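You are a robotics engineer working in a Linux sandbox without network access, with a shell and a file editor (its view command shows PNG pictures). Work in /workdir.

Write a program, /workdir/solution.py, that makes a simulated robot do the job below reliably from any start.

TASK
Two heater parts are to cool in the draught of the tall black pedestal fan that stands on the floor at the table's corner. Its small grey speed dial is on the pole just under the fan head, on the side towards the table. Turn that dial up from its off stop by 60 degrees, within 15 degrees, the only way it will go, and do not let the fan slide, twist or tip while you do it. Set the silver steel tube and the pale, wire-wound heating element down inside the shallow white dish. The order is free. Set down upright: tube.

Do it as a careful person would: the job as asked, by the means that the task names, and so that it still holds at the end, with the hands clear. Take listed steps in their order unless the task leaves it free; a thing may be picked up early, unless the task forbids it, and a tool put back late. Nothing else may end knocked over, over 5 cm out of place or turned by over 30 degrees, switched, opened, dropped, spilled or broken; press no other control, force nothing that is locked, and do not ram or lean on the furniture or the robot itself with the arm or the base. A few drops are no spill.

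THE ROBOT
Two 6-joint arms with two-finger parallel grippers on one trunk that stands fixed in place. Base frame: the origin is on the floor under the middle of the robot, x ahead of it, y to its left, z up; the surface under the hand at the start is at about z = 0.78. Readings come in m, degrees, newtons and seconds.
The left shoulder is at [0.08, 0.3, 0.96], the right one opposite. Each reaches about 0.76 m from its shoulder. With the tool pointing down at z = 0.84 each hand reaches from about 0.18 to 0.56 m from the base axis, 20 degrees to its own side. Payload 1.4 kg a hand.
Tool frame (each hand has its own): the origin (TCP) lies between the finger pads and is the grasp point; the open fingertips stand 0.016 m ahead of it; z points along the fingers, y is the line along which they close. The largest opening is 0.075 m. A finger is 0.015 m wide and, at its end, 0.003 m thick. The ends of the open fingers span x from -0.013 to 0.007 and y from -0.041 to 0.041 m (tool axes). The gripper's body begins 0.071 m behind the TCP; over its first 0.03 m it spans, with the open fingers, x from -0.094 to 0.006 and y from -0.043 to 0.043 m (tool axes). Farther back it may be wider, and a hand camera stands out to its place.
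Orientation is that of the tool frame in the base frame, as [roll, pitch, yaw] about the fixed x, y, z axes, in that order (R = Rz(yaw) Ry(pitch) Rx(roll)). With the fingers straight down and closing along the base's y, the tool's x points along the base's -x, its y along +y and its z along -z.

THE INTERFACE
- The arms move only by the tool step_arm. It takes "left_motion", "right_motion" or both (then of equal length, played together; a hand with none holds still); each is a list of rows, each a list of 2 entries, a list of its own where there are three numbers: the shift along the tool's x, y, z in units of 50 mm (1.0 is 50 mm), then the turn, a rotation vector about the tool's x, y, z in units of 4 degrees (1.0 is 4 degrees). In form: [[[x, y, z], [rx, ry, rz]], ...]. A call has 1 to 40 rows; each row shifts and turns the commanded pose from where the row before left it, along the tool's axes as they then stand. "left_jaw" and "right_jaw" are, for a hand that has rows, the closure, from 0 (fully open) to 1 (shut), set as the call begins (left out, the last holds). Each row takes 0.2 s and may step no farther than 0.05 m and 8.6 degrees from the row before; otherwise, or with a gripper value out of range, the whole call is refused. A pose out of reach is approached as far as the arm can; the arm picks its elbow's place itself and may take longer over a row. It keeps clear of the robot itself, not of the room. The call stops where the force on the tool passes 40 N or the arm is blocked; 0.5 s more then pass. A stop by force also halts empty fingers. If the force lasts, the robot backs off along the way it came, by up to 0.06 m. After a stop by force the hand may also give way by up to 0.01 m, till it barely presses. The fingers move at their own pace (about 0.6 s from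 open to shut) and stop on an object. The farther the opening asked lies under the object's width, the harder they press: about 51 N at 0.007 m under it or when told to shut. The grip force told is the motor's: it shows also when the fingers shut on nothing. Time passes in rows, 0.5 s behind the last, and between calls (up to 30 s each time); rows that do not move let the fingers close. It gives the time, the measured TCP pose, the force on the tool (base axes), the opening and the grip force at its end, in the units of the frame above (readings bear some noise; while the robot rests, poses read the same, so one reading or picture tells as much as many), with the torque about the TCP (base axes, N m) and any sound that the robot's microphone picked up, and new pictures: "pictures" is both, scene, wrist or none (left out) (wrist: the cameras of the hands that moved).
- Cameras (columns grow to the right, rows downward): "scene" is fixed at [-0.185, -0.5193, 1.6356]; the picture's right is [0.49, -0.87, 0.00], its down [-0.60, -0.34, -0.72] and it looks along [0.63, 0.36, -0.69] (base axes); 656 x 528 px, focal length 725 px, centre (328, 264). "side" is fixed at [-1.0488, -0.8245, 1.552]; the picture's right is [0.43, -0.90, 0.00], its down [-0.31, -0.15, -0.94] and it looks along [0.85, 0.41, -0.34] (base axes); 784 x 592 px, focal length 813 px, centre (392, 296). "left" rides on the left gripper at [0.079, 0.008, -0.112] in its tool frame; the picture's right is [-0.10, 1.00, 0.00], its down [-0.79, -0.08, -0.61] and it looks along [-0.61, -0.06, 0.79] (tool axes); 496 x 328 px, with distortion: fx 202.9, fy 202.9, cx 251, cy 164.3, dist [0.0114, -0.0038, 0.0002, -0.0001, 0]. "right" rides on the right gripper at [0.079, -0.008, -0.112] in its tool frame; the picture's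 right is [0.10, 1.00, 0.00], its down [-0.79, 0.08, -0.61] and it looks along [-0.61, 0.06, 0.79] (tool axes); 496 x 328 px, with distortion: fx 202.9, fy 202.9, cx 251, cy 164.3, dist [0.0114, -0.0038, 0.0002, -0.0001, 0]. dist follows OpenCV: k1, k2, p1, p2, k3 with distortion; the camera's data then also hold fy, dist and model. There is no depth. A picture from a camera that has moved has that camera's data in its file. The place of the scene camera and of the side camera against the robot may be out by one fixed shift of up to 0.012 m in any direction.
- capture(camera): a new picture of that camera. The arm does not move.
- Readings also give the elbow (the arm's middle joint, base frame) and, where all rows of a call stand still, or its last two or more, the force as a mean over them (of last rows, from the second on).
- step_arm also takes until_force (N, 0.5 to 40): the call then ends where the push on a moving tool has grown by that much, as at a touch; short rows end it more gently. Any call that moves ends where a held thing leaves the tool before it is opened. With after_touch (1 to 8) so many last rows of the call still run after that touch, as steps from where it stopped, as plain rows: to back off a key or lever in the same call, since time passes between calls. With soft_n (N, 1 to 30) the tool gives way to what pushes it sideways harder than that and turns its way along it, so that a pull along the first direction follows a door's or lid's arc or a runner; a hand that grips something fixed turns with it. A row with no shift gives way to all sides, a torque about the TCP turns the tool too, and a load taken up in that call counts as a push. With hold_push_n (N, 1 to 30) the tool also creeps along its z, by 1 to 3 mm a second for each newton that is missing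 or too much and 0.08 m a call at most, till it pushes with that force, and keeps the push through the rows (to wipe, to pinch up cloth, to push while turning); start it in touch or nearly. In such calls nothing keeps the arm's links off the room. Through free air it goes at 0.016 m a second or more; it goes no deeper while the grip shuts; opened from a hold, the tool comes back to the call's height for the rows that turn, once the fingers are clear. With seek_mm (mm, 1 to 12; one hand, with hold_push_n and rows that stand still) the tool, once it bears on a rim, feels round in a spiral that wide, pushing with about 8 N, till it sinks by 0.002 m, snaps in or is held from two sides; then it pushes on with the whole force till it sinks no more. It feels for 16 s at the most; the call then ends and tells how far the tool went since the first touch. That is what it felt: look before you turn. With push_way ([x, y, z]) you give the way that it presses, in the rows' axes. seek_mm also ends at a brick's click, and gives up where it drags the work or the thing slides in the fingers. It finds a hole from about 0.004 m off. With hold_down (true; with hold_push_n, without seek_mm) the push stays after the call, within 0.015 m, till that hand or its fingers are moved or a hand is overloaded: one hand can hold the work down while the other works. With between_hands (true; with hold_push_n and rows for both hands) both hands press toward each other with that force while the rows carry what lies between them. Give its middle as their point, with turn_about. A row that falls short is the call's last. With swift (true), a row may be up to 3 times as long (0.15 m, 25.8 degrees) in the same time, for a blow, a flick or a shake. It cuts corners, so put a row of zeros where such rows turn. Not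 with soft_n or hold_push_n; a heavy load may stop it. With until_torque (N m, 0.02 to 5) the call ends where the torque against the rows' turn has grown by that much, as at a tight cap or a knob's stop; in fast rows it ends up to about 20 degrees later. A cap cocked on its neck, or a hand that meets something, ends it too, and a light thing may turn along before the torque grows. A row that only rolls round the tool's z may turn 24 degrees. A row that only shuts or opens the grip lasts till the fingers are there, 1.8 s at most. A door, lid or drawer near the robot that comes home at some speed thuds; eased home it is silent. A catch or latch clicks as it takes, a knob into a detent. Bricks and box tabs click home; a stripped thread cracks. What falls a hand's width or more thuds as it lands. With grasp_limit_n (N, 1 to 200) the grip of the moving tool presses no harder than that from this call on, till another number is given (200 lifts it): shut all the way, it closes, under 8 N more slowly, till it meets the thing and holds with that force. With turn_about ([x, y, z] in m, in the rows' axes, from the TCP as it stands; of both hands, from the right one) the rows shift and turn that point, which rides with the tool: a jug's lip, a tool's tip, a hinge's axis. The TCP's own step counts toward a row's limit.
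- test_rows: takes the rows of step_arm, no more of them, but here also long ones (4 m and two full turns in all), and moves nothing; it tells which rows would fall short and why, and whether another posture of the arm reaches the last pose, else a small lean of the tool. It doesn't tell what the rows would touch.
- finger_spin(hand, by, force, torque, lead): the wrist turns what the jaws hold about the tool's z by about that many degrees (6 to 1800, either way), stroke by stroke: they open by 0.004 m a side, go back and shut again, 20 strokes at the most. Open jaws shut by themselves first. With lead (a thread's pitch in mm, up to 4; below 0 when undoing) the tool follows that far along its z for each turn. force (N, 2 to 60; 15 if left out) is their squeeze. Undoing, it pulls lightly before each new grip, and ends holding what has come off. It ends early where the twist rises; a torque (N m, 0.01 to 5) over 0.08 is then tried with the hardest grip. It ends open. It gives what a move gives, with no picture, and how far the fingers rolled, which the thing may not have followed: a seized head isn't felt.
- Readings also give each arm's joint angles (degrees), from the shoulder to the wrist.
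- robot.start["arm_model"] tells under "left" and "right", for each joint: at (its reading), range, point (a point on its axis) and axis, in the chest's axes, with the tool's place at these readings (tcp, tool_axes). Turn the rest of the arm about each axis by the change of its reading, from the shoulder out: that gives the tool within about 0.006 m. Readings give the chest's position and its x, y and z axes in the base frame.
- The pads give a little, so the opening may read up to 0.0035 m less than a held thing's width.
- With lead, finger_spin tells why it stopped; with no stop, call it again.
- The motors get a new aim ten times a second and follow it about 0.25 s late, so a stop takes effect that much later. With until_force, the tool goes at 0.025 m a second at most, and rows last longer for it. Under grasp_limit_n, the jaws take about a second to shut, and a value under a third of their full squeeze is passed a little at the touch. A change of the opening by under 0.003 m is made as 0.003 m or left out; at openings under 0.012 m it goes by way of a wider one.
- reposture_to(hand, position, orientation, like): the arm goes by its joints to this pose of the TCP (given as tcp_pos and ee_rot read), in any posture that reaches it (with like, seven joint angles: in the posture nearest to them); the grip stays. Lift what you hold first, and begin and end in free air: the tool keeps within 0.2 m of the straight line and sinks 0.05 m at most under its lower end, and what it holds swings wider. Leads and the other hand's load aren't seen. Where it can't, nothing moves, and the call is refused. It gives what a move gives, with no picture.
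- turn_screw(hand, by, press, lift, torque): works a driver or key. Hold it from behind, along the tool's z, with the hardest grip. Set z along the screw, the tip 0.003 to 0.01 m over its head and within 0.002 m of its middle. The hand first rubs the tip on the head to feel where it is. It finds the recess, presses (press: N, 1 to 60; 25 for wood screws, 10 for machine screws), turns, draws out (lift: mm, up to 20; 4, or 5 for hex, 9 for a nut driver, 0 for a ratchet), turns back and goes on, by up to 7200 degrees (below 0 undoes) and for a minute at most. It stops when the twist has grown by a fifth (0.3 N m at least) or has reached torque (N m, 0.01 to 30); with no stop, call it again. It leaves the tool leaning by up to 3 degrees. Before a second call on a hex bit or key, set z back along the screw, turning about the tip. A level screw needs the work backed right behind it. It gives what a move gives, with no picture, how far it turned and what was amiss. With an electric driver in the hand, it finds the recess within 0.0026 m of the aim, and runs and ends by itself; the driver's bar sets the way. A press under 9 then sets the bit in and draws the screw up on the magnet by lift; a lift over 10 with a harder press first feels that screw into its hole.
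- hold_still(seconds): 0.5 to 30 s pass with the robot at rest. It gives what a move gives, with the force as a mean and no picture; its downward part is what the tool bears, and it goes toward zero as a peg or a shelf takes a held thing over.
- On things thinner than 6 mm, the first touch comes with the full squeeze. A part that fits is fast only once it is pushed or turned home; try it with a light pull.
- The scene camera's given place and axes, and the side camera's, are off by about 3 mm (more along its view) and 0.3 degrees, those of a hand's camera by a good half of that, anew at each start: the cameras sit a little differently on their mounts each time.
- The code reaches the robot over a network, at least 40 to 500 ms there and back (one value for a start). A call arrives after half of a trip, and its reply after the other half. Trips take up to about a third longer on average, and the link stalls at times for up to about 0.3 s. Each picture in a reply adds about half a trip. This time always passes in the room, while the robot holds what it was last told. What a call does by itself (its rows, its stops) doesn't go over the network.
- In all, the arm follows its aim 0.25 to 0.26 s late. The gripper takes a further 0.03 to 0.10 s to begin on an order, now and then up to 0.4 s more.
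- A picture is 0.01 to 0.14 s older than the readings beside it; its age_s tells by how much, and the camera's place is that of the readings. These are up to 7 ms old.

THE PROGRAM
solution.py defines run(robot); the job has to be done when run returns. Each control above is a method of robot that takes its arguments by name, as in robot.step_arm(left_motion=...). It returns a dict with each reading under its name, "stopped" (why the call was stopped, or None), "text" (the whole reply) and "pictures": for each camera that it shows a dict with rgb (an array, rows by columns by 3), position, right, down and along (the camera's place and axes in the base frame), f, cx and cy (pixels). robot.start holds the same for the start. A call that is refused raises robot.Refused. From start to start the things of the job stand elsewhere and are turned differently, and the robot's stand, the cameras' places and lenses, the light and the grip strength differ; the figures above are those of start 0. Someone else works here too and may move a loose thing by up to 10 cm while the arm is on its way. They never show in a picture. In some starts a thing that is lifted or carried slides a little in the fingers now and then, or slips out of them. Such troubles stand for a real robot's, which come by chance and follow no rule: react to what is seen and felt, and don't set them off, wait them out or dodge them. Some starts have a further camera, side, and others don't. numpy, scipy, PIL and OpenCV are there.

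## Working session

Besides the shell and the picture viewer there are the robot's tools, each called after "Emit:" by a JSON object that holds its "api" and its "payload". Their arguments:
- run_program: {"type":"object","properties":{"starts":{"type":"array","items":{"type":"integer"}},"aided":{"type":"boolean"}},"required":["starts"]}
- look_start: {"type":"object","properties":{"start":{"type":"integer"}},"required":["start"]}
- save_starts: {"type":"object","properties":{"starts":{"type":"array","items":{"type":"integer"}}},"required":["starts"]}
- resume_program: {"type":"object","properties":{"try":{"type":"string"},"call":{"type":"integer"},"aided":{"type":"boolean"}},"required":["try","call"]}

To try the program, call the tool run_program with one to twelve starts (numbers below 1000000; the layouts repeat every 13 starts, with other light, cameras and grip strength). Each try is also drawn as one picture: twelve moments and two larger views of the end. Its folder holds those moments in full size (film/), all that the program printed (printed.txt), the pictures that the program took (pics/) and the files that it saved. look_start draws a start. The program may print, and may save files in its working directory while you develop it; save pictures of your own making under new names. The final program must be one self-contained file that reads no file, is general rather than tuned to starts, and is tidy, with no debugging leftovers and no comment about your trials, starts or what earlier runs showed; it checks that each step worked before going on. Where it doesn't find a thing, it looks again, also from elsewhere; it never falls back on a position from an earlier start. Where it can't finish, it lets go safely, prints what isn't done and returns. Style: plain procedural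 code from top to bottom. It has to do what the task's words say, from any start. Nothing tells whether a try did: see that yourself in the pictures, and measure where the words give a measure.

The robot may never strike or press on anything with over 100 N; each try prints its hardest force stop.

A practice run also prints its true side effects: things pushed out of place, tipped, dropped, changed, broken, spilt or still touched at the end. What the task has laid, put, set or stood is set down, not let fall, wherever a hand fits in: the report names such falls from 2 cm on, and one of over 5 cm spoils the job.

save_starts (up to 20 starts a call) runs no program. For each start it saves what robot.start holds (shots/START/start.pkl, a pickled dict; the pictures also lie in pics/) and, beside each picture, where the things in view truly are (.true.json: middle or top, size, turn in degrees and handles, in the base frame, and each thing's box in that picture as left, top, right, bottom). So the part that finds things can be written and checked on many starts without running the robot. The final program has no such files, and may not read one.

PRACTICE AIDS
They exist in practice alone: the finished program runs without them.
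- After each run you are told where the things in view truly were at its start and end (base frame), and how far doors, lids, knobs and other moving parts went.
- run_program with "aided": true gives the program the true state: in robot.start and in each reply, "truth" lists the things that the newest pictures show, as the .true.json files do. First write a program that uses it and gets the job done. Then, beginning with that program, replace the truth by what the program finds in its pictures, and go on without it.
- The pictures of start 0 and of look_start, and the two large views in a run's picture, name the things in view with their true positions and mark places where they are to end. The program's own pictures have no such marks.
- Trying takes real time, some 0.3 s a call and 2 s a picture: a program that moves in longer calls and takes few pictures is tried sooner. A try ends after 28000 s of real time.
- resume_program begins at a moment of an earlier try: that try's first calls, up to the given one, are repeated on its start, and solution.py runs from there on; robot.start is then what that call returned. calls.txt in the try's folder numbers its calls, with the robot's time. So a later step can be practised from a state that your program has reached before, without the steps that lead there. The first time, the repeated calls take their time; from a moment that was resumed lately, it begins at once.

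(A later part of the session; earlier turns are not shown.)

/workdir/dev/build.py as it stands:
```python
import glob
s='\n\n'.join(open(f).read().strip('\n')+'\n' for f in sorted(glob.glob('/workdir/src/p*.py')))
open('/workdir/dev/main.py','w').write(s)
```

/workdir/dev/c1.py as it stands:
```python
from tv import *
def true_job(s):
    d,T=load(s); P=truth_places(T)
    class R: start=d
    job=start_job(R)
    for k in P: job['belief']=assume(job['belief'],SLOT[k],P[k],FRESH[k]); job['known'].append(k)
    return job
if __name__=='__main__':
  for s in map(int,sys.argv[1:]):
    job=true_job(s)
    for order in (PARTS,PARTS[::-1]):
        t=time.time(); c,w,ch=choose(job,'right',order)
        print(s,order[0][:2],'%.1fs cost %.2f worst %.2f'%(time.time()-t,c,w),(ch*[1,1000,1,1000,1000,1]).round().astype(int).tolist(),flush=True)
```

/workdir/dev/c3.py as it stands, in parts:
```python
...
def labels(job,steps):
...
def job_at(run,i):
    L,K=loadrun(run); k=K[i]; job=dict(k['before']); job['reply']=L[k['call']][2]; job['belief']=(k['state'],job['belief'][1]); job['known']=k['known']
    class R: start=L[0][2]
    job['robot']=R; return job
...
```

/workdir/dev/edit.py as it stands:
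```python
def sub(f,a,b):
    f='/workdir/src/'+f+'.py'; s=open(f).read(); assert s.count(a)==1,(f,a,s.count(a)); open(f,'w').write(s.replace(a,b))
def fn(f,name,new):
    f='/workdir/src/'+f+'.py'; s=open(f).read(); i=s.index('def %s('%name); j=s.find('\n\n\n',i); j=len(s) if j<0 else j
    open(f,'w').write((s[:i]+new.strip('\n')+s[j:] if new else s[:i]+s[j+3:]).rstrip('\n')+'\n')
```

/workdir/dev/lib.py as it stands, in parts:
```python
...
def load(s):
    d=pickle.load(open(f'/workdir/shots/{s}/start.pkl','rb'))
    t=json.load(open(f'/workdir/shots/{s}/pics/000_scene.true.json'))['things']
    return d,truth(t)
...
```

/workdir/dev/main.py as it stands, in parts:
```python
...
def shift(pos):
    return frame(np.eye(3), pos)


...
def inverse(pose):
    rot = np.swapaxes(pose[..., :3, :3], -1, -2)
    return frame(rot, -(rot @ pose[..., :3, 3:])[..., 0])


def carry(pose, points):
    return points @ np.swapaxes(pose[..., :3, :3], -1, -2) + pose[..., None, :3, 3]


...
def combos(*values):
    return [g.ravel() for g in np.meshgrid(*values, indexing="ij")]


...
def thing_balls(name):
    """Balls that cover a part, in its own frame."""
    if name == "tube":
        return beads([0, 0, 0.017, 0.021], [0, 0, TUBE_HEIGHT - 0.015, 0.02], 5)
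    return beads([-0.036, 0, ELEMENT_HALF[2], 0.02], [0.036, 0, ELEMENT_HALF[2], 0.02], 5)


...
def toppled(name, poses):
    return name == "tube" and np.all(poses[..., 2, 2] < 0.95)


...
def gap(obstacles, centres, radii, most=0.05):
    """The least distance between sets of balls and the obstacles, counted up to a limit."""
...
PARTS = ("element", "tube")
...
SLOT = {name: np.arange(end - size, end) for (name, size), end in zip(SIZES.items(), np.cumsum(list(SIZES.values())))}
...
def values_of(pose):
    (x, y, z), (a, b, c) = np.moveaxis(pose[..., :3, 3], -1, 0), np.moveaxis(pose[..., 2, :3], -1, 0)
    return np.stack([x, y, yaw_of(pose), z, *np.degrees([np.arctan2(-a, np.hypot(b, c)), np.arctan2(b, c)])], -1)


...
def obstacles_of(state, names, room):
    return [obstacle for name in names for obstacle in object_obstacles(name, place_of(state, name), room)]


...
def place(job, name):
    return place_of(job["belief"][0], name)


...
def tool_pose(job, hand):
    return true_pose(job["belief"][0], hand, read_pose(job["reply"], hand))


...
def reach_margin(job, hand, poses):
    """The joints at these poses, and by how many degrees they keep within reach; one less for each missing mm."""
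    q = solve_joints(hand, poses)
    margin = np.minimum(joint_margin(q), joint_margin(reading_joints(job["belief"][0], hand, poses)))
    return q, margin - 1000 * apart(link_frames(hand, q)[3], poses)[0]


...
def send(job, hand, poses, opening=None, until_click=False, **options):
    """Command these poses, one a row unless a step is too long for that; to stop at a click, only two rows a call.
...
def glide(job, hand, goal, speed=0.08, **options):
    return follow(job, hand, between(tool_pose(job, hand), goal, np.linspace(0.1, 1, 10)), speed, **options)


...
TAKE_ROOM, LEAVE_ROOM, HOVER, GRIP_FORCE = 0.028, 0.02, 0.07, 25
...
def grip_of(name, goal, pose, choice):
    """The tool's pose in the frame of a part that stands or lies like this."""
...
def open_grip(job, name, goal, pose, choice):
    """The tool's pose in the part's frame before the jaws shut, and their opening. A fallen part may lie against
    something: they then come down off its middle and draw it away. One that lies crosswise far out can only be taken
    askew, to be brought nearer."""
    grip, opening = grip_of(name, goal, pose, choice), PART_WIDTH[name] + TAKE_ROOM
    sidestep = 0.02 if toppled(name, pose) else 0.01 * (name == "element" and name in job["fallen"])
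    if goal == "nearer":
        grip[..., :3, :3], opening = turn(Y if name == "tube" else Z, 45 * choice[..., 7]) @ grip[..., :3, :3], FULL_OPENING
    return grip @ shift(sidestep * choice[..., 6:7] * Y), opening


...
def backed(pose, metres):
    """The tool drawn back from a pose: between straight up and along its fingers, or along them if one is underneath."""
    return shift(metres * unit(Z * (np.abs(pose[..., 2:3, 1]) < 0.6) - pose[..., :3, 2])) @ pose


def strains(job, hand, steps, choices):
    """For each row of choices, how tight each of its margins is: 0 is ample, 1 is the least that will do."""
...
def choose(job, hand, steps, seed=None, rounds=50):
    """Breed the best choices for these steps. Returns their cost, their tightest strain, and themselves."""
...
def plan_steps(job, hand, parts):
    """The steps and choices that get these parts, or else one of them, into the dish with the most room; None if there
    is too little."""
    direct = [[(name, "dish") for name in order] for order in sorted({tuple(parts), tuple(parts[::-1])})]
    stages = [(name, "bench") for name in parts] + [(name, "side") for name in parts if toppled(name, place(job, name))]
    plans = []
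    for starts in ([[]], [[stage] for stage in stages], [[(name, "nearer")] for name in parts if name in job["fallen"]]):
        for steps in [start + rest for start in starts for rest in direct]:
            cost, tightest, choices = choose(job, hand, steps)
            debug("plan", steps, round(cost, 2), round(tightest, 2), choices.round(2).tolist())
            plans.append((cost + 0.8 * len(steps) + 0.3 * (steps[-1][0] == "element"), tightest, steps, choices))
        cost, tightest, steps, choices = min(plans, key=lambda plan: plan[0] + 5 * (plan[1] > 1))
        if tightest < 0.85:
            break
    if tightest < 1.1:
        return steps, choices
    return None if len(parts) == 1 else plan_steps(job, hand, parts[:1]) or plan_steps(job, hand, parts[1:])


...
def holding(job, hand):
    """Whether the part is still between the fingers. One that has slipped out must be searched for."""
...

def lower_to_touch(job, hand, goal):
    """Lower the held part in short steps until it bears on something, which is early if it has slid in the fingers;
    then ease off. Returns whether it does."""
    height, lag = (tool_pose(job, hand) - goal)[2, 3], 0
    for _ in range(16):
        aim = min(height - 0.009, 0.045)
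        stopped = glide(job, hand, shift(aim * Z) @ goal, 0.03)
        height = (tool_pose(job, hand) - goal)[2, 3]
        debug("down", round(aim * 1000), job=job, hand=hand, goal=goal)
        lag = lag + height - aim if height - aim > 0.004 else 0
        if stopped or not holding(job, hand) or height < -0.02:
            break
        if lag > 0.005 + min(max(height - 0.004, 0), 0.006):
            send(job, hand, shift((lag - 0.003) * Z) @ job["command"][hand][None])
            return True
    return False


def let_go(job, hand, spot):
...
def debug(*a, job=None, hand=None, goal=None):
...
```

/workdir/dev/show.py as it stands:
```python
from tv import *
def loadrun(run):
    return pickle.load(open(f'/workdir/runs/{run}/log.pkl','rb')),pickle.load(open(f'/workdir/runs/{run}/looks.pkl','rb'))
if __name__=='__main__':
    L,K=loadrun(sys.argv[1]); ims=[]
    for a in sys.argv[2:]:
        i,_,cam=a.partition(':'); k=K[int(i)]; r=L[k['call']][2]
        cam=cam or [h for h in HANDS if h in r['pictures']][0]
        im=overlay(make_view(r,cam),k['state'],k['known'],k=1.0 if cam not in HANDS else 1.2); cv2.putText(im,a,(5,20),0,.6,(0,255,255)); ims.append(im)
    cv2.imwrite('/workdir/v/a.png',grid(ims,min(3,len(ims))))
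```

```bash
cd /workdir; cat src/p3b.py; cat dev/tv.py; cat dev/edit.py
```

```text
# ---------------------------------------------------------------- finding the objects

FRESH = {name: [metres, metres, degrees, 0.0003, 0.05, 0.05] for name, metres, degrees in
         (("bench", 0.02, 2), ("fan", 0.015, 6), ("dish", 0.01, 5), ("element", 0.008, 6), ("tube", 0.008, 5))}
LEANING = [0.008, 0.008, 6, 0.004, 4, 4]
CONVINCING = {"bench": 0.45, "fan": 0.4, "dish": 0.55, "element": 0.58, "tube": 0.5}


def guess_bench(belief, views):
    """Where the corner of a pale, colourless top fits best into a plan of the room at table height."""
    cells = np.stack(combos(*[np.arange(-130, 131) / 100] * 2, [TABLE_Z]), -1).reshape(261, 261, 3)
    plan = 0
    for view in views:
        low, high = view["image"].min(-1), view["image"].max(-1)
        pale = np.clip((low - 1.5 * (high - low) - np.percentile(high, 95) + 0.7) / 0.2, -1, 1)
        plan = plan + sample((pale * view["free"]).astype(np.float32), project(view, camera_of(belief[0], view), cells))
    plan, pattern, options = plan.clip(-0.3, 1), np.full((140, 43), -1, np.float32), []
    pattern[20:, :33] = 1
    for yaw in range(-90, 91, 2):
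        turned = (cells @ turn(Z, yaw).T)[..., :2]
        turned_plan = sample(plan, turned[..., ::-1] * 100 + 130)
        scores = cv2.filter2D(turned_plan, -1, pattern, None, (33, 20), 0, cv2.BORDER_CONSTANT)
        scores[np.linalg.norm(turned, axis=-1) > 0.8] = 0
        options.append((scores.max(), *turned.reshape(-1, 2)[np.argmax(scores)], yaw))
    corner, nearby = flat(*max(options)[1:]), combos(np.arange(-0.3, 0.31, 0.02), [-0.02, 0, 0.02], [-3, 0, 3])
    return [values_of(corner), *search(belief, views, "bench", values_of(corner @ flat(*nearby, 0)), 0.02, 3)]


def guess_fan(belief, views):
    """Places for the fan: on the floor near the bench's corner, facing the bench."""
    x, y, swing = combos(np.arange(-0.4, 0.8, 0.025), np.arange(0.1, 0.8, 0.025), np.arange(-45, 46, 15))
    poses = place_of(belief[0], "bench") @ flat(x, y, np.degrees(np.arctan2(-0.18 - y, 0.5 - x)) + swing, -TABLE_Z)
    places = search(belief, views, "fan", values_of(poses), 0.025, 12, 3)
    return [*places, *values_of(pose_of(places[0]) @ flat(0, 0, [-30, -15, 15, 30], 0))]


def bench_spots(state, step, swing):
    """A grid of frames over the part of the bench that is within reach."""
    along, across = np.arange(0, 0.9, step), np.arange(-0.005, 0.015 - BENCH_WIDTH, -step)
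    spots = place_of(state, "bench") @ flat(*combos(along, across, np.arange(0, 180, 1.5 * swing)), 0)
    return spots[np.min([apart(spots, shift(arm_base(hand)))[0] for hand in HANDS], 0) < 0.88]


def resting(state, name, poses, known):
    """A part's poses, raised where it is on the floor of the dish, and how far its middle line keeps from the things."""
    line = carry(poses, thing_balls(name)[:, :3])
    if "dish" in known:
        lowest = carry(inverse(place_of(state, "dish")), line[np.arange(len(line)), line[..., 2].argmin(1)])
        poses = shift(DISH_FLOOR * Z * np.all(np.abs(lowest[:, :2]) < DISH_HALF, 1, keepdims=True)) @ poses
    return poses, gap(obstacles_of(state, known, 0)[1:], line + 0.003 * Z, 0)


def guess_thing(belief, views, name, known):
    """Places for a loose thing on the bench or in the dish, clear of the known ones."""
    step, swing = {"dish": (0.016, 8), "tube": (0.008, 180), "element": (0.012, 10)}[name]
    poses = bench_spots(belief[0], step, swing)
    if name != "dish":
        poses, room = resting(belief[0], name, poses, known)
        poses = poses[room > 0.003]
    return search(belief, views, name, values_of(poses), step, swing)


def guess_fallen(belief, views, name, known):
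    """Places for a part that lies or leans on something. A tube keeps the top end that it was last thought to have."""
    spots, guesses = bench_spots(belief[0], 0.012, 10), []
    beside = spots[resting(belief[0], name, spots @ lying(name), known)[1] < 0.02]
    leaning = (beside[:, None] @ lying(name, np.r_[-62:-11:10, 12:63:10])).reshape(-1, 4, 4)
    for poses, most in ((spots @ lying(name), 1), (leaning, 0.024)):
        poses, room = resting(belief[0], name, poses, known)
        guesses += search(belief, views, name, values_of(poses[(room > 0.01) & (room < most)]), 0.012, 10)
    poses = pose_of(np.array(guesses))
    if name == "tube":
        poses[poses[:, :3, 2] @ place_of(belief[0], name)[:3, 2] < 0] @= END_FOR_END
    return list(values_of(poses))


def spread_of(name, values):
    """The doubt about a place that has just been guessed."""
    return LEANING if np.any(np.abs(np.sin(np.radians(2 * values[4:]))) > 0.15) else FRESH[name]


def fit_guesses(belief, views, name, known, guesses):
    """The fits that these guesses of an object's place lead to, the best first."""
    beliefs = [assume(belief, SLOT[name], guess, spread_of(name, guess)) for guess in guesses]
    return sorted((align(guessed, views, [name], known + [name]) for guessed in beliefs), key=lambda fit: -fit[1])


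def fan_turned(state):
    """Guesses round the fan's place in this state. Its cage can be taken to face a little aside."""
    return values_of(place_of(state, "fan") @ flat(0, 0, np.arange(-12, 13, 4), 0))


def find(belief, views, name, known, fallen):
    """The state in which an object shows best in these pictures, and how many of its edges are found there: none, if
    it is not convincing."""
    if name in THINGS:
        views = [unexplained(belief[0], view, [other for other in known if other != "fan"]) for view in views]
        guesses = guess_thing(belief, views, name, known) + (guess_fallen(belief, views, name, known) if fallen else [])
    else:
        guesses = guess_fan(belief, views) if name == "fan" else guess_bench(belief, views)
    if belief[0][SLOT[name]].any():
        guesses.append(belief[0][SLOT[name]])
    fits = fit_guesses(belief, views, name, known, guesses)
    if name == "fan":
        fits += fit_guesses(belief, views, name, known, fan_turned(fits[0][0][0]))
    for (state, _), score, tally in sorted(fits, key=lambda fit: -fit[1]):
        found, visible = tally[name]
        debug("find", name, state[SLOT[name]], round(score), tally[name].round(), [round(f[1]) for f in fits])
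        if toppled(name, place_of(state, name)):
            if found > max(18, 0.38 * visible) and score > 25:
                return state, found
        elif found > max(25, CONVINCING[name] * visible):
            if name not in PARTS or darkness(state, views, name, known) > 0.5:
                return state, found
    return belief[0], 0


def study(job, views, wanted=()):
    """Bring the belief up to these pictures: search for the wanted objects that are missing or fit poorly, and give
    up the things that have left their places. Returns the names of the objects that show well."""
    before, untried, hints = job["belief"], [name for name in wanted if name != job["held"]], []
    while True:
        known = job["known"]
        names = [name for name in known if name != job["held"]]
        job["belief"], _, tally = align(before, views, names, known, hints) if names else (before, 0, {})
        debug("tally", {name: t.round().tolist() for name, t in tally.items()})
        for name in [name for name in untried if name not in tally or tally[name][0] < 0.7 * tally[name][1] - 5]:
            if name != "bench" and "bench" not in known:
                return []
            untried.remove(name)
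            others = [other for other in known if other != name]
            doubtful = job["belief"][0], job["belief"][1] + 0.1 * before[1]
            state, found = find(doubtful, views, name, others, name in job["fallen"])
            if found > 1.25 * tally.get(name, [0])[0] + 5:
                before = assume(before, SLOT[name], state[SLOT[name]], spread_of(name, state[SLOT[name]]))
                job["known"], hints = others + [name], [state]
                break
        else:
            gone = [name for name in names if name in THINGS and name in wanted
                    and tally[name][0] < 0.35 * tally[name][1] - 5]
            if not gone:
                return [name for name in names if tally[name][0] > max(12, 0.38 * tally[name][1])]
            job["known"] = [name for name in known if name not in gone]


def look(job, hand, wanted=(), pictures="wrist"):
    """Take pictures and study them. Returns the names of the objects that show well."""
    views = photograph(job, hand, pictures)
    for name in THINGS:
        job["belief"] = loosen(job["belief"], SLOT[name][:3], 1, [0.001, 0.001, 0.5])
    if holding(job, hand):
        carried = values_of(tool_pose(job, hand) @ inverse(job["grip"]))
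        job["belief"] = assume(job["belief"], SLOT[job["held"]], carried, FRESH[job["held"]])
    return study(job, views, wanted)


def nearest_hand(point):
    return min(HANDS, key=lambda hand: np.linalg.norm(point - arm_base(hand)))


def look_down_at(job, hand, target, wanted):
    """Look at a place on the bench from above, and with the fixed cameras."""
    offsets = job["rng"].uniform([-0.3, -0.3, 0.2], [0.3, 0.3, 0.34], (8000, 3))
    merits = -8 * np.linalg.norm(offsets[:, :2], axis=1)
    rise(job, hand)
    go_to_view(job, hand, target, target + offsets, merits, 0.035, above=12 if job["fallen"] else 0)
    return look(job, hand, wanted, "both")


def find_room(job):
    """Find the bench and the fan, and then make sure of them with the hand that is farther from the bench."""
    start = job["reply"]
    views = [make_view(start, name) for name in start["pictures"]]
    for attempt in range(4):
        study(job, views, OBJECTS[:2])
        if "fan" in job["known"]:
            break
        for hand in HANDS:
            glide(job, hand, shift(0.015 * Z) @ tool_pose(job, hand) @ frame(turn(Z, (-1) ** attempt * 20), 0 * Z))
        views = photograph(job, "left") + photograph(job, "right", "both")
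    else:
        return False
    hand = HANDS[nearest_hand(place(job, "bench")[:3, 3]) == "right"]
    target = carry(place(job, "fan"), np.array([[0.05, 0, 1.08]]))
    eyes = arm_base(hand) + job["rng"].uniform([0.05, -0.3, -0.1], [0.45, 0.3, 0.2], (8000, 3))
    if go_to_view(job, hand, target, eyes, -10 * np.abs(np.linalg.norm(eyes - target, axis=1) - 0.5), 0.045):
        views = views + photograph(job, hand)
    rough = job["belief"], job["known"]
    job["belief"], job["known"] = first_belief(start), []
    for name in OBJECTS[:2]:
        job["belief"] = assume(job["belief"], SLOT[name], rough[0][0][SLOT[name]], FRESH[name])
    study(job, views, OBJECTS)
    if "fan" not in job["known"]:
        job["belief"], job["known"] = rough
    return True


def find_things(job, hand):
    """Search for the loose things that are missing, first where they were last seen and then twice along the bench;
    give up those that are nowhere to be seen. A part that is not found in the first round may have fallen over."""
    along = np.array([[0.08, -0.1, 0], [0.35, -0.12, 0], [0.15, -0.25, 0], [0.55, -0.15, 0], [0.35, -0.25, 0]])
    last_seen = [place(job, name)[:3, 3] * [1, 1, 0] + TABLE_Z * Z for name in missing(job) if place(job, name)[2, 3] > 0]
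    for _ in range(2):
        for target in 2 * last_seen + list(carry(place(job, "bench"), along)):
            if missing(job):
                look_down_at(job, hand, target, THINGS)
        job["fallen"] |= set(missing(job)) & set(PARTS)
    job["expected"] = [name for name in THINGS if name in job["known"]]


def close_views(job, hand, middle, directions):
    """Pictures of a point from close by, as nearly from these directions as the arm can manage."""
    views, offsets = [], job["rng"].uniform(-0.2, 0.2, (30000, 3))
    for direction in directions:
        misses = np.linalg.norm(offsets - 0.165 * unit(direction), axis=1)
        rise(job, hand)
        if go_to_view(job, hand, middle, middle + offsets[misses < 0.14], -40 * misses[misses < 0.14], 0.025, above=12):
            views += photograph(job, hand)
    return views or photograph(job, hand)


def reorient(job, name, change):
    values = values_of(place(job, name) @ change)
    job["belief"] = assume(job["belief"], SLOT[name], values, np.multiply(spread_of(name, values), 0.25))


def examine_tube(job, hand):
    """Look closely at the toppled tube, from its ends and from above, to fix its place and tell its foot from its top."""
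    evidence = 0
    for _ in range(3):
        pose = place(job, "tube")
        directions = pose[:3, 1] + np.outer([0.8, -0.8, 0.1, -0.1], pose[:3, 2])
        views = close_views(job, hand, carry(pose, TUBE_HEIGHT / 2 * Z[None]), directions)
        forget(job, "tube")
        study(job, views, ["tube"])
        if "tube" not in job["known"] or not toppled("tube", place(job, "tube")):
            return
        for view in views:
            evidence += groove_depth(job["belief"][0], view, False) - groove_depth(job["belief"][0], view, True)
        debug("grooves", [[round(float(groove_depth(job["belief"][0], view, top)), 2) for top in (False, True)] for view in views])
        if abs(evidence) > 0.25:
            break
    reorient(job, "tube", END_FOR_END if evidence < 0 else np.eye(4))


def examine_element(job, hand):
    """Whether the element has rolled over in its fall, so that its terminals are no longer on top. If they are on a
    side, that side is made its -y side."""
    pose = place(job, "element")
    views = close_views(job, hand, carry(pose, ELEMENT_HALF[2] * Z[None]), Z + np.outer([1.2, 0, -1.2], pose[:3, 1]))
    study(job, views, ["element"])
    scores = np.fmax.reduce([brassiness(job["belief"][0], view, job["known"]) for view in views])
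    face = np.argmax(np.nan_to_num(scores, nan=0.11).max(1))
    debug("brass", face, scores.round(2).tolist())
    reorient(job, "element", flat(0, 0, 180 * (face == 1), 0))
    return face > 0
import main
from main import *
from lib import truth, load, grid, gam, room2base
import pickle, time, sys
np.set_printoptions(precision=3,suppress=True,linewidth=220)
def truth_places(T):
    R,t=room2base(T); n=R@np.array([0.5,-0.8660254,0]); pole=np.array(T['dial']['centre'])-0.0455*n; c=R@[0.25,-0.2597,0]+t
    P={'fan':np.r_[pole[:2],np.degrees(np.arctan2(n[1],n[0]))],'bench':np.r_[c[:2],np.degrees(np.arctan2(R[1,0],R[0,0]))]}
    for k in THINGS:
        if k in T: P[k]=np.r_[T[k]['centre'][:2],T[k]['yaw']]
    P={k:np.r_[v,0 if k=='fan' else TABLE_Z,0,0] for k,v in P.items()}
    return P
def err(name,a,b):
    per={'dish':180,'element':180,'tube':1e-9}.get(name,360)
    return np.r_[(a[:2]-b[:2])*1000,(a[2]-b[2]+per/2)%per-per/2]
def overlay(view,state,names,k=1,known=None):
    im=cv2.resize(gam(np.clip(np.exp(view['image'])-10,0,255)[:,:,::-1],0.7),None,fx=k,fy=k,interpolation=cv2.INTER_CUBIC)
    im[cv2.resize(view['free'],None,fx=k,fy=k)<0.5]//=2
    for n in names:
        e=visible_edges(state,view,n,known or names)
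        if not len(e): continue
        p,nn,o,w=find_edges(view,eyes_of(state,view,n),e,2)
        for a,ww in zip(p,w*np.exp(-(o/1.5)**2)): cv2.circle(im,((a+0.5)*k-0.5).round().astype(int).tolist(),1,(0,255,0) if ww>0.4 else (0,0,255),-1 if k>1 else 1)
    return im
def sub(f,a,b):
    f='/workdir/src/'+f+'.py'; s=open(f).read(); assert s.count(a)==1,(f,a,s.count(a)); open(f,'w').write(s.replace(a,b))
def fn(f,name,new):
    f='/workdir/src/'+f+'.py'; s=open(f).read(); i=s.index('def %s('%name); j=s.find('\n\n\n',i); j=len(s) if j<0 else j
    open(f,'w').write((s[:i]+new.strip('\n')+s[j:] if new else s[:i]+s[j+3:]).rstrip('\n')+'\n')
```

```bash
cd /workdir
cat dev/c5.py; echo ------; cat dev/c7.py; echo -----; cat dev/c3.py; echo; python - <<'E'
import pickle,re
L=pickle.load(open('/workdir/runs/044_start83/log.pkl','rb'))
print(len(L))
E
```

```text
from c1 import *
from c3 import labels
main.debug=lambda *a,**k: None
seed=int(sys.argv[1]); rng=np.random.default_rng(seed); name=sys.argv[3]
for n in range(int(sys.argv[2])):
    s=(n+seed)%13
    job=true_job(s); st=job['belief'][0]; P0=place(job,name)
    while True:
        a=rng.uniform(0,2*np.pi); d=rng.uniform(.06,.1)*np.array([np.cos(a),np.sin(a),0]); P=shift(d)@P0
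        pts=carry(P,thing_balls(name)[:,:3]) if name!='dish' else carry(P,np.stack(combos(np.linspace(-.09,.09,7),np.linspace(-.07,.07,5),[.02]),-1))
        room=gap(obstacles_of(st,[k for k in ['bench','dish','element','tube'] if k!=name],0)[1:],pts,0)
        inb=carry(inverse(place(job,'bench')),pts)
        if room>(0.03 if name!='dish' else .015) and inb[:,0].min()>0.02 and inb[:,1].max()<-0.02 and inb[:,1].min()>-.34: break
    st[SLOT[name]]=values_of(P); t=time.time(); r=plan_steps(job,'right',list(PARTS))
    ok=r is not None and sum(g=='dish' for _,g in r[0])==2
    out=''
    if not ok:
        steps=[('element','dish'),('tube','dish')]; r=steps,choose(job,'right',steps)[2]
    S=strains(job,'right',r[0],r[1][None])[0]; out=' '.join('%s %.2f'%(l,v) for l,v in zip(labels(job,r[0]),S) if v>.85)
    print(name,n,s,ok,P[:2,3],'r %.2f'%np.linalg.norm(P[:2,3]-[.06,-.3]),'room %.3f'%room,'%.0fs'%(time.time()-t),[x[:2]+'>'+y[:2] for x,y in r[0]],out,flush=True)
------
from c1 import *
from c3 import labels
main.debug=lambda *a,**k: None
def case(name,seed,n):
    rng=np.random.default_rng([seed,n]); s=(n+seed)%13
    job=true_job(s); st=job['belief'][0]; a=place(job,name)[:3,3].copy(); b=place(job,'dish')[:3,3]; job['fallen']={name}
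    other=PARTS[name=='element']
    if name=='tube': st[SLOT['element']]=values_of(place(job,'dish')@flat(*rng.uniform(-1,1,2)*[.02,.03],rng.uniform(-20,20),DISH_FLOOR)); parts=['tube']
    else: parts=list(PARTS)
    while True:
        c=a+(b-a)*rng.uniform(.4,1.2)+rng.normal(size=3)*(.06 if name=='tube' else .03)
        P=flat(c[0],c[1],rng.uniform(0,360))@lying(name); P,room=resting(st,name,P[None],['bench','dish',other])
        inb=(inverse(place(job,'bench'))@P[0])[:2,3]
        if room[0]>0.019 and inb[0]>0.02 and -BENCH_WIDTH+.02<inb[1]<-0.02: break
    st[SLOT[name]]=values_of(P[0]); return job,parts,s,c,P[0],room[0]
if __name__=='__main__':
  name=sys.argv[1]; seed=int(sys.argv[2]); only=[int(x) for x in sys.argv[4:]]
  for n in only or range(int(sys.argv[3])):
    job,parts,s,c,P,room=case(name,seed,n); t=time.time(); r=plan_steps(job,'right',parts)
    ok=r is not None and any(x==name for x,_ in r[0])
    if not ok: steps=[(name,'nearer'),(name,'dish')]; r=steps,choose(job,'right',steps)[2]
    S=strains(job,'right',r[0],r[1][None])[0]; out=' '.join('%s %.2f'%(l,v) for l,v in zip(labels(job,r[0]),S) if v>.95)
    rad=c[:2]-[.06,-.3]; ax=P[:2,2] if name=='tube' else P[:2,0]; ang=np.degrees(np.arccos(abs(unit(rad)@ax)))
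    print(n,s,'ok' if ok else 'NO','r %.2f'%np.linalg.norm(rad),'cross %.0f'%ang,'dish' if wall_gap(inverse(place(job,'dish'))@P,name)>-.01 else '','room %.3f'%room,'%.0fs'%(time.time()-t),[x[:2]+'>'+y[:2] for x,y in r[0]],(r[1][0,[0,1,7]]*[70,35,45]).round().astype(int).tolist(),out,flush=True)
-----
from show import *
def labels(job,steps):
    L=[]
    for i,(n,g) in enumerate(steps):
        others=[o for o in job['known'] if o!=n]
        for st in ['put']+['take']*(not(i==0 and n==job['held'])):
            L+=[f'{i}{n[:2]}.{st}.{x}' for x in ['reach','body']+others]
        L+=[f'{i}self']*(g=='nearer' and n!=job['held'])
        L+=[f'{i}{n[:2]}.apart.{o}' for o in others if o in THINGS and o!=g]+[f'{i}wall',f'{i}along',f'{i}side']
    return L
def job_at(run,i):
    L,K=loadrun(run); k=K[i]; job=dict(k['before']); job['reply']=L[k['call']][2]; job['belief']=(k['state'],job['belief'][1]); job['known']=k['known']
    class R: start=L[0][2]
    job['robot']=R; return job
if __name__=='__main__':
    job=job_at('010_start5',3); print(job['belief'][0][SLOT['right']][:15])
    for steps in ([('element','bench'),('element','dish'),('tube','dish')],[('element','bench'),('tube','dish'),('element','dish')],[('element','bench'),('element','dish')]):
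        for rounds in (50,150):
            c,w,ch=choose(job,'right',steps,rounds=rounds); S=strains(job,'right',steps,ch[None])[0]
            print('cost %.2f'%c,(ch*[70,30,180,70,50,180]).round().astype(int).tolist(),' '.join('%s %.2f'%(l,v) for l,v in zip(labels(job,steps),S) if v>.6),flush=True)

108
```

```bash
cd /workdir/dev; cat c1.py | head -30; cat > m1.py <<'E'
from c3 import *
main.debug=lambda *a,**k: None
job=job_at('044_start83',13); print(job['known'], job['belief'][0][SLOT['right']][:15])
for steps in ([('element','bench')],[('element','nearer')],[('element','bench'),('element','dish')],[('element','nearer'),('element','dish')]):
    for rounds in (50,):
        t=time.time(); c,w,ch=choose(job,'right',steps,rounds=rounds); S=strains(job,'right',steps,ch[None])[0]
        print(steps,'cost %.2f'%c,(ch*[70,30,180,70,50,180,10,45]).round().astype(int).tolist(),' '.join('%s %.2f'%(l,v) for l,v in zip(labels(job,steps),S) if v>.6),time.time()-t,flush=True)
g=place(job,'element')
for tilt in range(-30,50,10):
  for along in (-1,1):
    for side in (0,1):
        p=g@grip_of('element','bench',g,np.array([tilt/70,along,side,0,0,0,0,0]))
        P=np.array([p,shift(HOVER*Z)@p,backed(p,.07)]); q,m=reach_margin(job,'right',P)
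        if m.min()>-25: print(tilt,along,side,q[0].round(),m.round(1))
E
python m1.py
```

```text
from tv import *
def true_job(s):
    d,T=load(s); P=truth_places(T)
    class R: start=d
    job=start_job(R)
    for k in P: job['belief']=assume(job['belief'],SLOT[k],P[k],FRESH[k]); job['known'].append(k)
    return job
if __name__=='__main__':
  for s in map(int,sys.argv[1:]):
    job=true_job(s)
    for order in (PARTS,PARTS[::-1]):
        t=time.time(); c,w,ch=choose(job,'right',order)
        print(s,order[0][:2],'%.1fs cost %.2f worst %.2f'%(time.time()-t,c,w),(ch*[1,1000,1,1000,1000,1]).round().astype(int).tolist(),flush=True)
['bench', 'fan', 'dish', 'tube', 'element'] [ 0.129 -0.373  0.408 -2.589  0.402  2.126  0.105  0.182  0.022 -0.137 -0.143  0.065 -0.011 -0.001  0.003]
[('element', 'bench')] cost 4.98 [[23, 30, 48, -64, 9, -32, 0, 15]] 0el.take.reach 1.19 0el.take.bench 1.43 0along 0.70 1.401517629623413
[('element', 'nearer')] cost 0.27 [[27, 24, -22, -70, 28, 26, 0, -33]]  1.5504534244537354
[('element', 'bench'), ('element', 'dish')] cost 9.32 [[23, 30, -62, -56, 21, -6, -3, 10], [55, -30, -50, 41, 0, -77, 0, -27]] 0el.take.reach 1.19 0el.take.bench 1.44 0along 0.70 1el.put.reach 1.19 1el.put.bench 0.91 1el.put.dish 0.90 1el.put.tube 0.80 1wall 0.63 1along 0.70 2.869826316833496
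[('element', 'nearer'), ('element', 'dish')] cost 4.59 [[31, 24, -71, -69, 42, -33, 1, -35], [58, -30, 20, 41, 1, -74, -1, -45]] 1el.put.reach 0.78 1el.put.bench 1.18 1el.put.dish 1.02 1el.put.tube 0.81 1wall 0.66 1along 0.69 2.9144906997680664
-30 -1 1 [-15.  46.  93.  23. -25. 126.] [-7.6 -7.6 -5.4]
-30 1 1 [ -9.  52.  82.  26. -23. 132.] [-14.  -14.  -12.2]
-20 -1 1 [-13.  47.  86.  35. -16. 126.] [-7.9 -7.9 -6.6]
-20 1 1 [ -7.  55.  72.  40. -15. 132.] [-13.9 -13.9 -12.8]
-10 -1 1 [-10.  50.  76.  48.  -8. 127.] [-9.3 -9.3 -8.7]
-10 1 1 [ -5.  60.  58.  56.  -7. 133.] [-14.8 -14.8 -14.3]
0 -1 1 [ -7.  56.  63.  61.  -0. 130.] [-11.6 -11.6 -11.6]
0 1 1 [ -2.  71.  34.  75.  -0. 135.] [-16.7 -25.  -25. ]
10 -1 0 [ -2.  66.  43.  64.  -7. -45.] [16.  -1.  -1.2]
10 -1 1 [ -5.  65.  45.  77.   7. 133.] [-14.6 -14.9 -17. ]
20 -1 0 [ -5.  56.  62.  48. -15. -46.] [34.8 20.8 23.4]
20 1 0 [ -0.  72.  31.  62. -14. -41.] [ -0.7 -11.   -2.6]
30 -1 0 [ -8.  50.  76.  34. -23. -46.] [49.3 36.6 38.6]
30 1 0 [ -2.  60.  57.  41. -21. -41.] [36.3 23.2 31.6]
40 -1 0 [-10.  46.  87.  21. -31. -46.] [56.9 50.8 52.2]
40 1 0 [ -5.  53.  73.  25. -28. -40.] [53.4 46.  49.6]
```

```bash
cd /workdir/dev; python - <<'E'
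from edit import *
fn('p6','lower_to_touch','''
def lower_to_touch(job, hand, goal):
    """Lower the held part in short steps until it bears on something; then ease off. Returns whether it does. It touches
    early if it has slid in the fingers, but friction can hold the arm up for a step too, so that must be felt twice."""
    height, lag = (tool_pose(job, hand) - goal)[2, 3], 0
    for _ in range(16):
        before, aim, held_up = height, min(height - 0.009, 0.045), lag > 0
        stopped = glide(job, hand, shift(aim * Z) @ goal, 0.03)
        height = (tool_pose(job, hand) - goal)[2, 3]
        debug("down", round(aim * 1000), job=job, hand=hand, goal=goal)
        lag = lag + height - aim if height - aim > 0.004 else 0
        if stopped or not holding(job, hand) or height < -0.02:
            break
        if lag > 0.005 and (height < 0.005 or (held_up and abs(height - before) < 0.004)):
            send(job, hand, shift((lag - 0.003) * Z) @ job["command"][hand][None])
            return True
    return False
''')
sub('p5','''    stages = [(name, "bench") for name in parts] + [(name, "side") for name in parts if toppled(name, place(job, name))]
    plans = []
    for starts in ([[]], [[stage] for stage in stages], [[(name, "nearer")] for name in parts if name in job["fallen"]]):
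''','''    level = [name for name in parts if name == "element" or toppled(name, place(job, name))]
    stages = [(name, "bench") for name in parts] + [(name, "side") for name in level if name == "tube"]
    plans = []
    for starts in ([[]], [[stage] for stage in stages], [[(name, "nearer")] for name in level]):
''')
sub('p5','''something: they then come down off its middle and draw it away. One that lies crosswise far out can only be taken
    askew, to be brought nearer."""''','''something: they then come down off its middle and draw it away. A part that lies crosswise far out, or points at
    an obstacle, can only be taken askew, to be brought nearer."""''')
E
python build.py; cat > m2.py <<'E'
from c1 import *
from c3 import labels
main.debug=lambda *a,**k: None
def case(name,s,n):
    rng=np.random.default_rng([s,n,len(name)])
    job=true_job(s); st=job['belief'][0]; P0=place(job,name)
    while True:
        a=rng.uniform(0,2*np.pi); d=rng.uniform(.05,.1)*np.array([np.cos(a),np.sin(a),0]); P=shift(d)@P0
        pts=carry(P,thing_balls(name)[:,:3]) if name!='dish' else carry(P,np.stack(combos(np.linspace(-.09,.09,7),np.linspace(-.07,.07,5),[.02]),-1))
        room=gap(obstacles_of(st,[k for k in ['bench','dish','element','tube'] if k!=name],0)[1:],pts,0)
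        inb=carry(inverse(place(job,'bench')),pts)
        if room>(0.03 if name!='dish' else .015) and inb[:,0].min()>0.02 and inb[:,1].max()<-0.02 and inb[:,1].min()>-.34: break
    st[SLOT[name]]=values_of(P); st[SLOT['right']][:6]=rng.normal(size=6)*[.5,.2,.4,1.3,3,2]
    return job,P,d,room
if __name__=='__main__':
 for n in map(int,sys.argv[2:]):
  for s in range(13):
   for name in sys.argv[1].split(','):
    job,P,d,room=case(name,s,n); t=time.time(); r=plan_steps(job,'right',list(PARTS))
    ok=r is not None and sum(g=='dish' for _,g in r[0])==2
    got=[x[:2]+'>'+y[:2] for x,y in r[0]] if r else None
    if not ok:
        steps=[('element','nearer'),('element','dish'),('tube','dish')]; r=steps,choose(job,'right',steps)[2]
    S=strains(job,'right',r[0],r[1][None])[0]; out=' '.join('%s %.2f'%(l,v) for l,v in zip(labels(job,r[0]),S) if v>.85)
    print(name,s,n,'ok' if ok else 'NO',P[:2,3],(d[:2]*100).round(),'r %.2f'%np.linalg.norm(P[:2,3]-[.06,-.3]),'room %.3f'%room,'%.0fs'%(time.time()-t),got,out,flush=True)
E
export OMP_NUM_THREADS=1 OPENBLAS_NUM_THREADS=1
(timeout 560 python m2.py element,tube,dish 0 2 4 > m2a.txt &  timeout 560 python m2.py element,tube,dish 1 3 5 > m2b.txt; wait); cat m2a.txt m2b.txt | wc -l; cat m2a.txt m2b.txt | grep -E "NO|\] [0-9]" | grep -E "NO|[0-9]\.[0-9][0-9]$" | cut -c1-230
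```

```text
83
dish 1 0 NO [ 0.812 -0.548] [ 6. -6.] r 0.79 room 0.050 51s ['tu>di'] 1el.put.bench 1.58 1el.put.dish 1.27 1wall 1.26 2wall 0.91
dish 2 0 ok [ 0.66 -0.42] [ 6. -1.] r 0.61 room 0.050 37s ['el>di', 'tu>di'] 0el.take.reach 0.92
dish 4 0 ok [ 0.754 -0.524] [ 8. -3.] r 0.73 room 0.050 37s ['el>di', 'tu>di'] 0el.put.dish 0.89 0el.take.bench 0.86
dish 7 0 NO [ 0.843 -0.435] [ 9. -3.] r 0.80 room 0.050 51s ['tu>di'] 1el.put.bench 1.53 1el.put.dish 1.41 1wall 1.49 2tu.put.reach 0.85 2tu.apart.element 1.23 2wall 1.33
dish 1 1 NO [ 0.799 -0.525] [ 5. -4.] r 0.77 room 0.050 52s ['tu>di'] 1el.put.bench 1.30 1el.put.dish 1.17 1wall 1.03
element 2 1 ok [ 0.32 -0.39] [-3. -4.] r 0.27 room 0.050 37s ['el>di', 'tu>di'] 0el.take.reach 0.86
dish 5 1 NO [ 0.83  -0.246] [ 7. -6.] r 0.77 room 0.050 50s ['tu>di'] 0el.take.reach 1.01 1el.put.bench 1.30 1el.put.dish 1.30 1wall 1.33 2wall 0.95
dish 7 1 ok [ 0.79  -0.364] [4. 4.] r 0.73 room 0.050 35s ['el>be', 'el>di', 'tu>di'] 1el.put.bench 0.88 1el.put.dish 0.93
```

```bash
cd /workdir; cmp solution.py final_039.py && echo "solution = final_039"; diff -r src src_039; pgrep -af m2.py; cat dev/m2a.txt dev/m2b.txt | cut -c1-150 | sort | head -90
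```

```text
solution = final_039
diff -r src/p5.py src_039/p5.py
27,28c27,28
<     something: they then come down off its middle and draw it away. A part that lies crosswise far out, or points at
<     an obstacle, can only be taken askew, to be brought nearer."""
---
>     something: they then come down off its middle and draw it away. One that lies crosswise far out can only be taken
>     askew, to be brought nearer."""
116,117c116
<     level = [name for name in parts if name == "element" or toppled(name, place(job, name))]
<     stages = [(name, "bench") for name in parts] + [(name, "side") for name in level if name == "tube"]
---
>     stages = [(name, "bench") for name in parts] + [(name, "side") for name in parts if toppled(name, place(job, name))]
119c118
<     for starts in ([[]], [[stage] for stage in stages], [[(name, "nearer")] for name in level]):
---
>     for starts in ([[]], [[stage] for stage in stages], [[(name, "nearer")] for name in parts if name in job["fallen"]]):
diff -r src/p6.py src_039/p6.py
71,72c71,72
<     """Lower the held part in short steps until it bears on something; then ease off. Returns whether it does. It touches
<     early if it has slid in the fingers, but friction can hold the arm up for a step too, so that must be felt twice."""
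---
>     """Lower the held part in short steps until it bears on something, which is early if it has slid in the fingers;
>     then ease off. Returns whether it does."""
75c75
<         before, aim, held_up = height, min(height - 0.009, 0.045), lag > 0
---
>         aim = min(height - 0.009, 0.045)
82c82
<         if lag > 0.005 and (height < 0.005 or (held_up and abs(height - before) < 0.004)):
---
>         if lag > 0.005 + min(max(height - 0.004, 0), 0.006):
dish 0 0 ok [ 0.611 -0.437] [ 7. -0.] r 0.57 room 0.050 26s ['el>be', 'el>di', 'tu>di'] 
dish 0 1 ok [ 0.473 -0.395] [-7.  4.] r 0.42 room 0.019 6s ['el>di', 'tu>di'] 
dish 0 3 ok [ 0.463 -0.399] [-8.  3.] r 0.42 room 0.018 7s ['el>di', 'tu>di'] 
dish 1 0 NO [ 0.812 -0.548] [ 6. -6.] r 0.79 room 0.050 51s ['tu>di'] 1el.put.bench 1.58 1el.put.dish 1.27 1wall 1.26 2wall 0.91
dish 1 1 NO [ 0.799 -0.525] [ 5. -4.] r 0.77 room 0.050 52s ['tu>di'] 1el.put.bench 1.30 1el.put.dish 1.17 1wall 1.03
dish 10 0 ok [ 0.493 -0.458] [-6. -3.] r 0.46 room 0.042 7s ['el>di', 'tu>di'] 
dish 10 1 ok [ 0.472 -0.389] [-8.  4.] r 0.42 room 0.025 6s ['el>di', 'tu>di'] 
dish 11 0 ok [ 0.628 -0.496] [-3. -6.] r 0.60 room 0.047 6s ['el>di', 'tu>di'] 
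dish 11 1 ok [ 0.73  -0.455] [ 7. -1.] r 0.69 room 0.050 6s ['el>di', 'tu>di'] 
dish 12 0 ok [ 0.706 -0.274] [-5. -2.] r 0.65 room 0.050 7s ['tu>di', 'el>di'] 
dish 12 1 ok [ 0.683 -0.289] [-8. -4.] r 0.62 room 0.050 7s ['tu>di', 'el>di'] 
dish 2 0 ok [ 0.66 -0.42] [ 6. -1.] r 0.61 room 0.050 37s ['el>di', 'tu>di'] 0el.take.reach 0.92
dish 2 1 ok [ 0.574 -0.466] [-3. -6.] r 0.54 room 0.034 7s ['el>di', 'tu>di'] 
dish 3 0 ok [ 0.595 -0.394] [ 2. -8.] r 0.54 room 0.050 7s ['el>di', 'tu>di'] 
dish 3 1 ok [ 0.553 -0.408] [-2. -9.] r 0.50 room 0.046 7s ['el>di', 'tu>di'] 
dish 4 0 ok [ 0.754 -0.524] [ 8. -3.] r 0.73 room 0.050 37s ['el>di', 'tu>di'] 0el.put.dish 0.89 0el.take.bench 0.86
dish 4 1 ok [ 0.618 -0.523] [-5. -3.] r 0.60 room 0.050 6s ['el>di', 'tu>di'] 
dish 5 0 ok [ 0.745 -0.272] [-1. -9.] r 0.69 room 0.042 26s ['el>be', 'el>di', 'tu>di'] 
dish 5 1 NO [ 0.83  -0.246] [ 7. -6.] r 0.77 room 0.050 50s ['tu>di'] 0el.take.reach 1.01 1el.put.bench 1.30 1el.put.dish 1.30 1wall 1.33 2wall 0.95
dish 6 0 ok [ 0.324 -0.88 ] [-2. -6.] r 0.64 room 0.050 34s ['el>ne', 'el>di', 'tu>di'] 
dish 6 1 ok [ 0.266 -0.791] [-7.  3.] r 0.53 room 0.050 6s ['el>di', 'tu>di'] 
dish 7 0 NO [ 0.843 -0.435] [ 9. -3.] r 0.80 room 0.050 51s ['tu>di'] 1el.put.bench 1.53 1el.put.dish 1.41 1wall 1.49 2tu.put.reach 0.85 2tu.apart.ele
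dish 7 1 ok [ 0.79  -0.364] [4. 4.] r 0.73 room 0.050 35s ['el>be', 'el>di', 'tu>di'] 1el.put.bench 0.88 1el.put.dish 0.93
dish 8 0 ok [ 0.557 -0.421] [-5. -1.] r 0.51 room 0.050 7s ['el>di', 'tu>di'] 
dish 8 1 ok [ 0.666 -0.427] [ 6. -1.] r 0.62 room 0.050 26s ['el>be', 'el>di', 'tu>di'] 
dish 9 0 ok [ 0.595 -0.471] [-2. -5.] r 0.56 room 0.024 7s ['el>di', 'tu>di'] 
dish 9 1 ok [ 0.701 -0.472] [ 8. -5.] r 0.66 room 0.050 7s ['el>di', 'tu>di'] 
element 0 0 ok [ 0.394 -0.298] [ 6. -1.] r 0.33 room 0.050 6s ['el>di', 'tu>di'] 
element 0 1 ok [ 0.374 -0.316] [ 4. -3.] r 0.31 room 0.045 6s ['el>di', 'tu>di'] 
element 0 3 ok [ 0.409 -0.296] [ 8. -1.] r 0.35 room 0.050 7s ['el>di', 'tu>di'] 
element 1 0 ok [ 0.391 -0.387] [7. 4.] r 0.34 room 0.050 26s ['el>be', 'el>di', 'tu>di'] 
element 1 1 ok [ 0.296 -0.514] [-2. -9.] r 0.32 room 0.050 7s ['el>di', 'tu>di'] 
element 1 3 ok [ 0.274 -0.499] [-5. -7.] r 0.29 room 0.050 7s ['el>di', 'tu>di'] 
element 10 0 ok [ 0.319 -0.341] [-3. -9.] r 0.26 room 0.050 7s ['el>di', 'tu>di'] 
element 10 1 ok [ 0.28  -0.317] [-7. -6.] r 0.22 room 0.050 6s ['el>di', 'tu>di'] 
element 11 0 ok [ 0.471 -0.375] [3. 9.] r 0.42 room 0.050 7s ['el>di', 'tu>di'] 
element 11 1 ok [ 0.4   -0.402] [-4.  6.] r 0.35 room 0.050 7s ['tu>di', 'el>di'] 
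element 12 0 ok [ 0.66 -0.1 ] [10. -1.] r 0.63 room 0.050 7s ['tu>di', 'el>di'] 
element 12 1 ok [ 0.608 -0.111] [ 5. -2.] r 0.58 room 0.035 7s ['tu>di', 'el>di'] 
element 2 0 ok [ 0.306 -0.417] [-5. -6.] r 0.27 room 0.050 27s ['el>be', 'el>di', 'tu>di'] 
element 2 1 ok [ 0.32 -0.39] [-3. -4.] r 0.27 room 0.050 37s ['el>di', 'tu>di'] 0el.take.reach 0.86
element 3 0 ok [ 0.365 -0.254] [5. 4.] r 0.31 room 0.050 6s ['el>di', 'tu>di'] 
element 3 1 ok [ 0.388 -0.286] [7. 0.] r 0.33 room 0.050 7s ['el>di', 'tu>di'] 
element 4 0 ok [ 0.539 -0.339] [-7. -0.] r 0.48 room 0.050 7s ['el>di', 'tu>di'] 
element 4 1 ok [ 0.676 -0.355] [ 6. -2.] r 0.62 room 0.037 7s ['el>di', 'tu>di'] 
element 5 0 ok [ 0.577 -0.191] [-2.  6.] r 0.53 room 0.050 6s ['tu>di', 'el>di'] 
element 5 1 ok [ 0.608 -0.321] [ 1. -7.] r 0.55 room 0.044 36s ['el>ne', 'tu>di', 'el>di'] 
element 6 0 ok [ 0.228 -0.701] [ 4. -7.] r 0.44 room 0.050 6s ['el>di', 'tu>di'] 
element 6 1 ok [ 0.2   -0.679] [ 1. -5.] r 0.40 room 0.050 6s ['el>di', 'tu>di'] 
element 7 0 ok [ 0.601 -0.333] [ 4. -4.] r 0.54 room 0.050 6s ['el>di', 'tu>di'] 
element 7 1 ok [ 0.649 -0.267] [9. 2.] r 0.59 room 0.050 6s ['el>di', 'tu>di'] 
element 8 0 ok [ 0.429 -0.258] [ 7. -1.] r 0.37 room 0.050 7s ['el>di', 'tu>di'] 
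element 8 1 ok [ 0.358 -0.309] [ 0. -6.] r 0.30 room 0.050 6s ['el>di', 'tu>di'] 
element 9 0 ok [ 0.49  -0.374] [ 5. -4.] r 0.44 room 0.035 6s ['tu>di', 'el>di'] 
element 9 1 ok [ 0.387 -0.37 ] [-5. -3.] r 0.33 room 0.050 7s ['el>di', 'tu>di'] 
tube 0 0 ok [ 0.364 -0.365] [ 7. -0.] r 0.31 room 0.050 6s ['tu>di', 'el>di'] 
tube 0 1 ok [ 0.379 -0.347] [9. 1.] r 0.32 room 0.046 7s ['tu>di', 'el>di'] 
tube 0 3 ok [ 0.366 -0.406] [ 7. -5.] r 0.32 room 0.050 7s ['el>di', 'tu>di'] 
tube 1 0 ok [ 0.484 -0.522] [6. 2.] r 0.48 room 0.050 26s ['el>be', 'el>di', 'tu>di'] 
tube 1 1 ok [ 0.425 -0.467] [0. 8.] r 0.40 room 0.050 26s ['el>be', 'el>di', 'tu>di'] 
tube 1 3 ok [ 0.437 -0.478] [2. 7.] r 0.42 room 0.050 26s ['el>be', 'el>di', 'tu>di'] 
tube 10 0 ok [ 0.457 -0.301] [-6. -3.] r 0.40 room 0.050 7s ['el>di', 'tu>di'] 
tube 10 1 ok [ 0.436 -0.232] [-8.  4.] r 0.38 room 0.050 7s ['el>di', 'tu>di'] 
tube 11 0 ok [ 0.288 -0.549] [-3. -6.] r 0.34 room 0.050 7s ['tu>di', 'el>di'] 
tube 11 1 ok [ 0.367 -0.452] [5. 4.] r 0.34 room 0.032 7s ['tu>di', 'el>di'] 
tube 12 0 ok [ 0.477 -0.177] [-5. -2.] r 0.43 room 0.050 7s ['tu>di', 'el>di'] 
tube 12 1 ok [ 0.454 -0.192] [-8. -4.] r 0.41 room 0.050 6s ['el>di', 'tu>di'] 
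tube 2 0 ok [ 0.467 -0.331] [1. 7.] r 0.41 room 0.050 7s ['el>di', 'tu>di'] 
tube 2 1 ok [ 0.417 -0.442] [-4. -4.] r 0.38 room 0.050 6s ['el>di', 'tu>di'] 
tube 3 0 ok [ 0.435 -0.453] [ 2. -8.] r 0.41 room 0.050 7s ['el>di', 'tu>di'] 
tube 3 1 ok [ 0.393 -0.467] [-2. -9.] r 0.37 room 0.050 6s ['el>di', 'tu>di'] 
tube 4 0 ok [ 0.523 -0.507] [ 8. -3.] r 0.51 room 0.050 7s ['el>di', 'tu>di'] 
tube 4 1 ok [ 0.387 -0.506] [-5. -3.] r 0.39 room 0.050 7s ['el>di', 'tu>di'] 
tube 5 0 ok [ 0.441 -0.392] [-1. -9.] r 0.39 room 0.037 28s ['el>be', 'el>di', 'tu>di'] 
tube 5 1 ok [ 0.43 -0.24] [-2.  7.] r 0.37 room 0.050 26s ['el>be', 'el>di', 'tu>di'] 
tube 6 0 ok [ 0.057 -0.539] [-8.  2.] r 0.24 room 0.050 7s ['el>di', 'tu>di'] 
tube 6 1 ok [ 0.087 -0.64 ] [-5. -9.] r 0.34 room 0.050 6s ['el>di', 'tu>di'] 
tube 7 0 ok [ 0.568 -0.427] [ 9. -3.] r 0.52 room 0.050 7s ['el>di', 'tu>di'] 
tube 7 1 ok [ 0.484 -0.486] [ 1. -9.] r 0.46 room 0.040 6s ['tu>di', 'el>di'] 
tube 8 0 ok [ 0.333 -0.442] [-5. -1.] r 0.31 room 0.050 6s ['el>di', 'tu>di'] 
tube 8 1 ok [ 0.442 -0.448] [ 6. -1.] r 0.41 room 0.050 7s ['el>di', 'tu>di'] 
tube 9 0 ok [ 0.478 -0.391] [1. 7.] r 0.43 room 0.047 7s ['tu>di', 'el>di'] 
tube 9 1 ok [ 0.386 -0.455] [-9.  1.] r 0.36 room 0.050 7s ['el>di', 'tu>di'] 
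```

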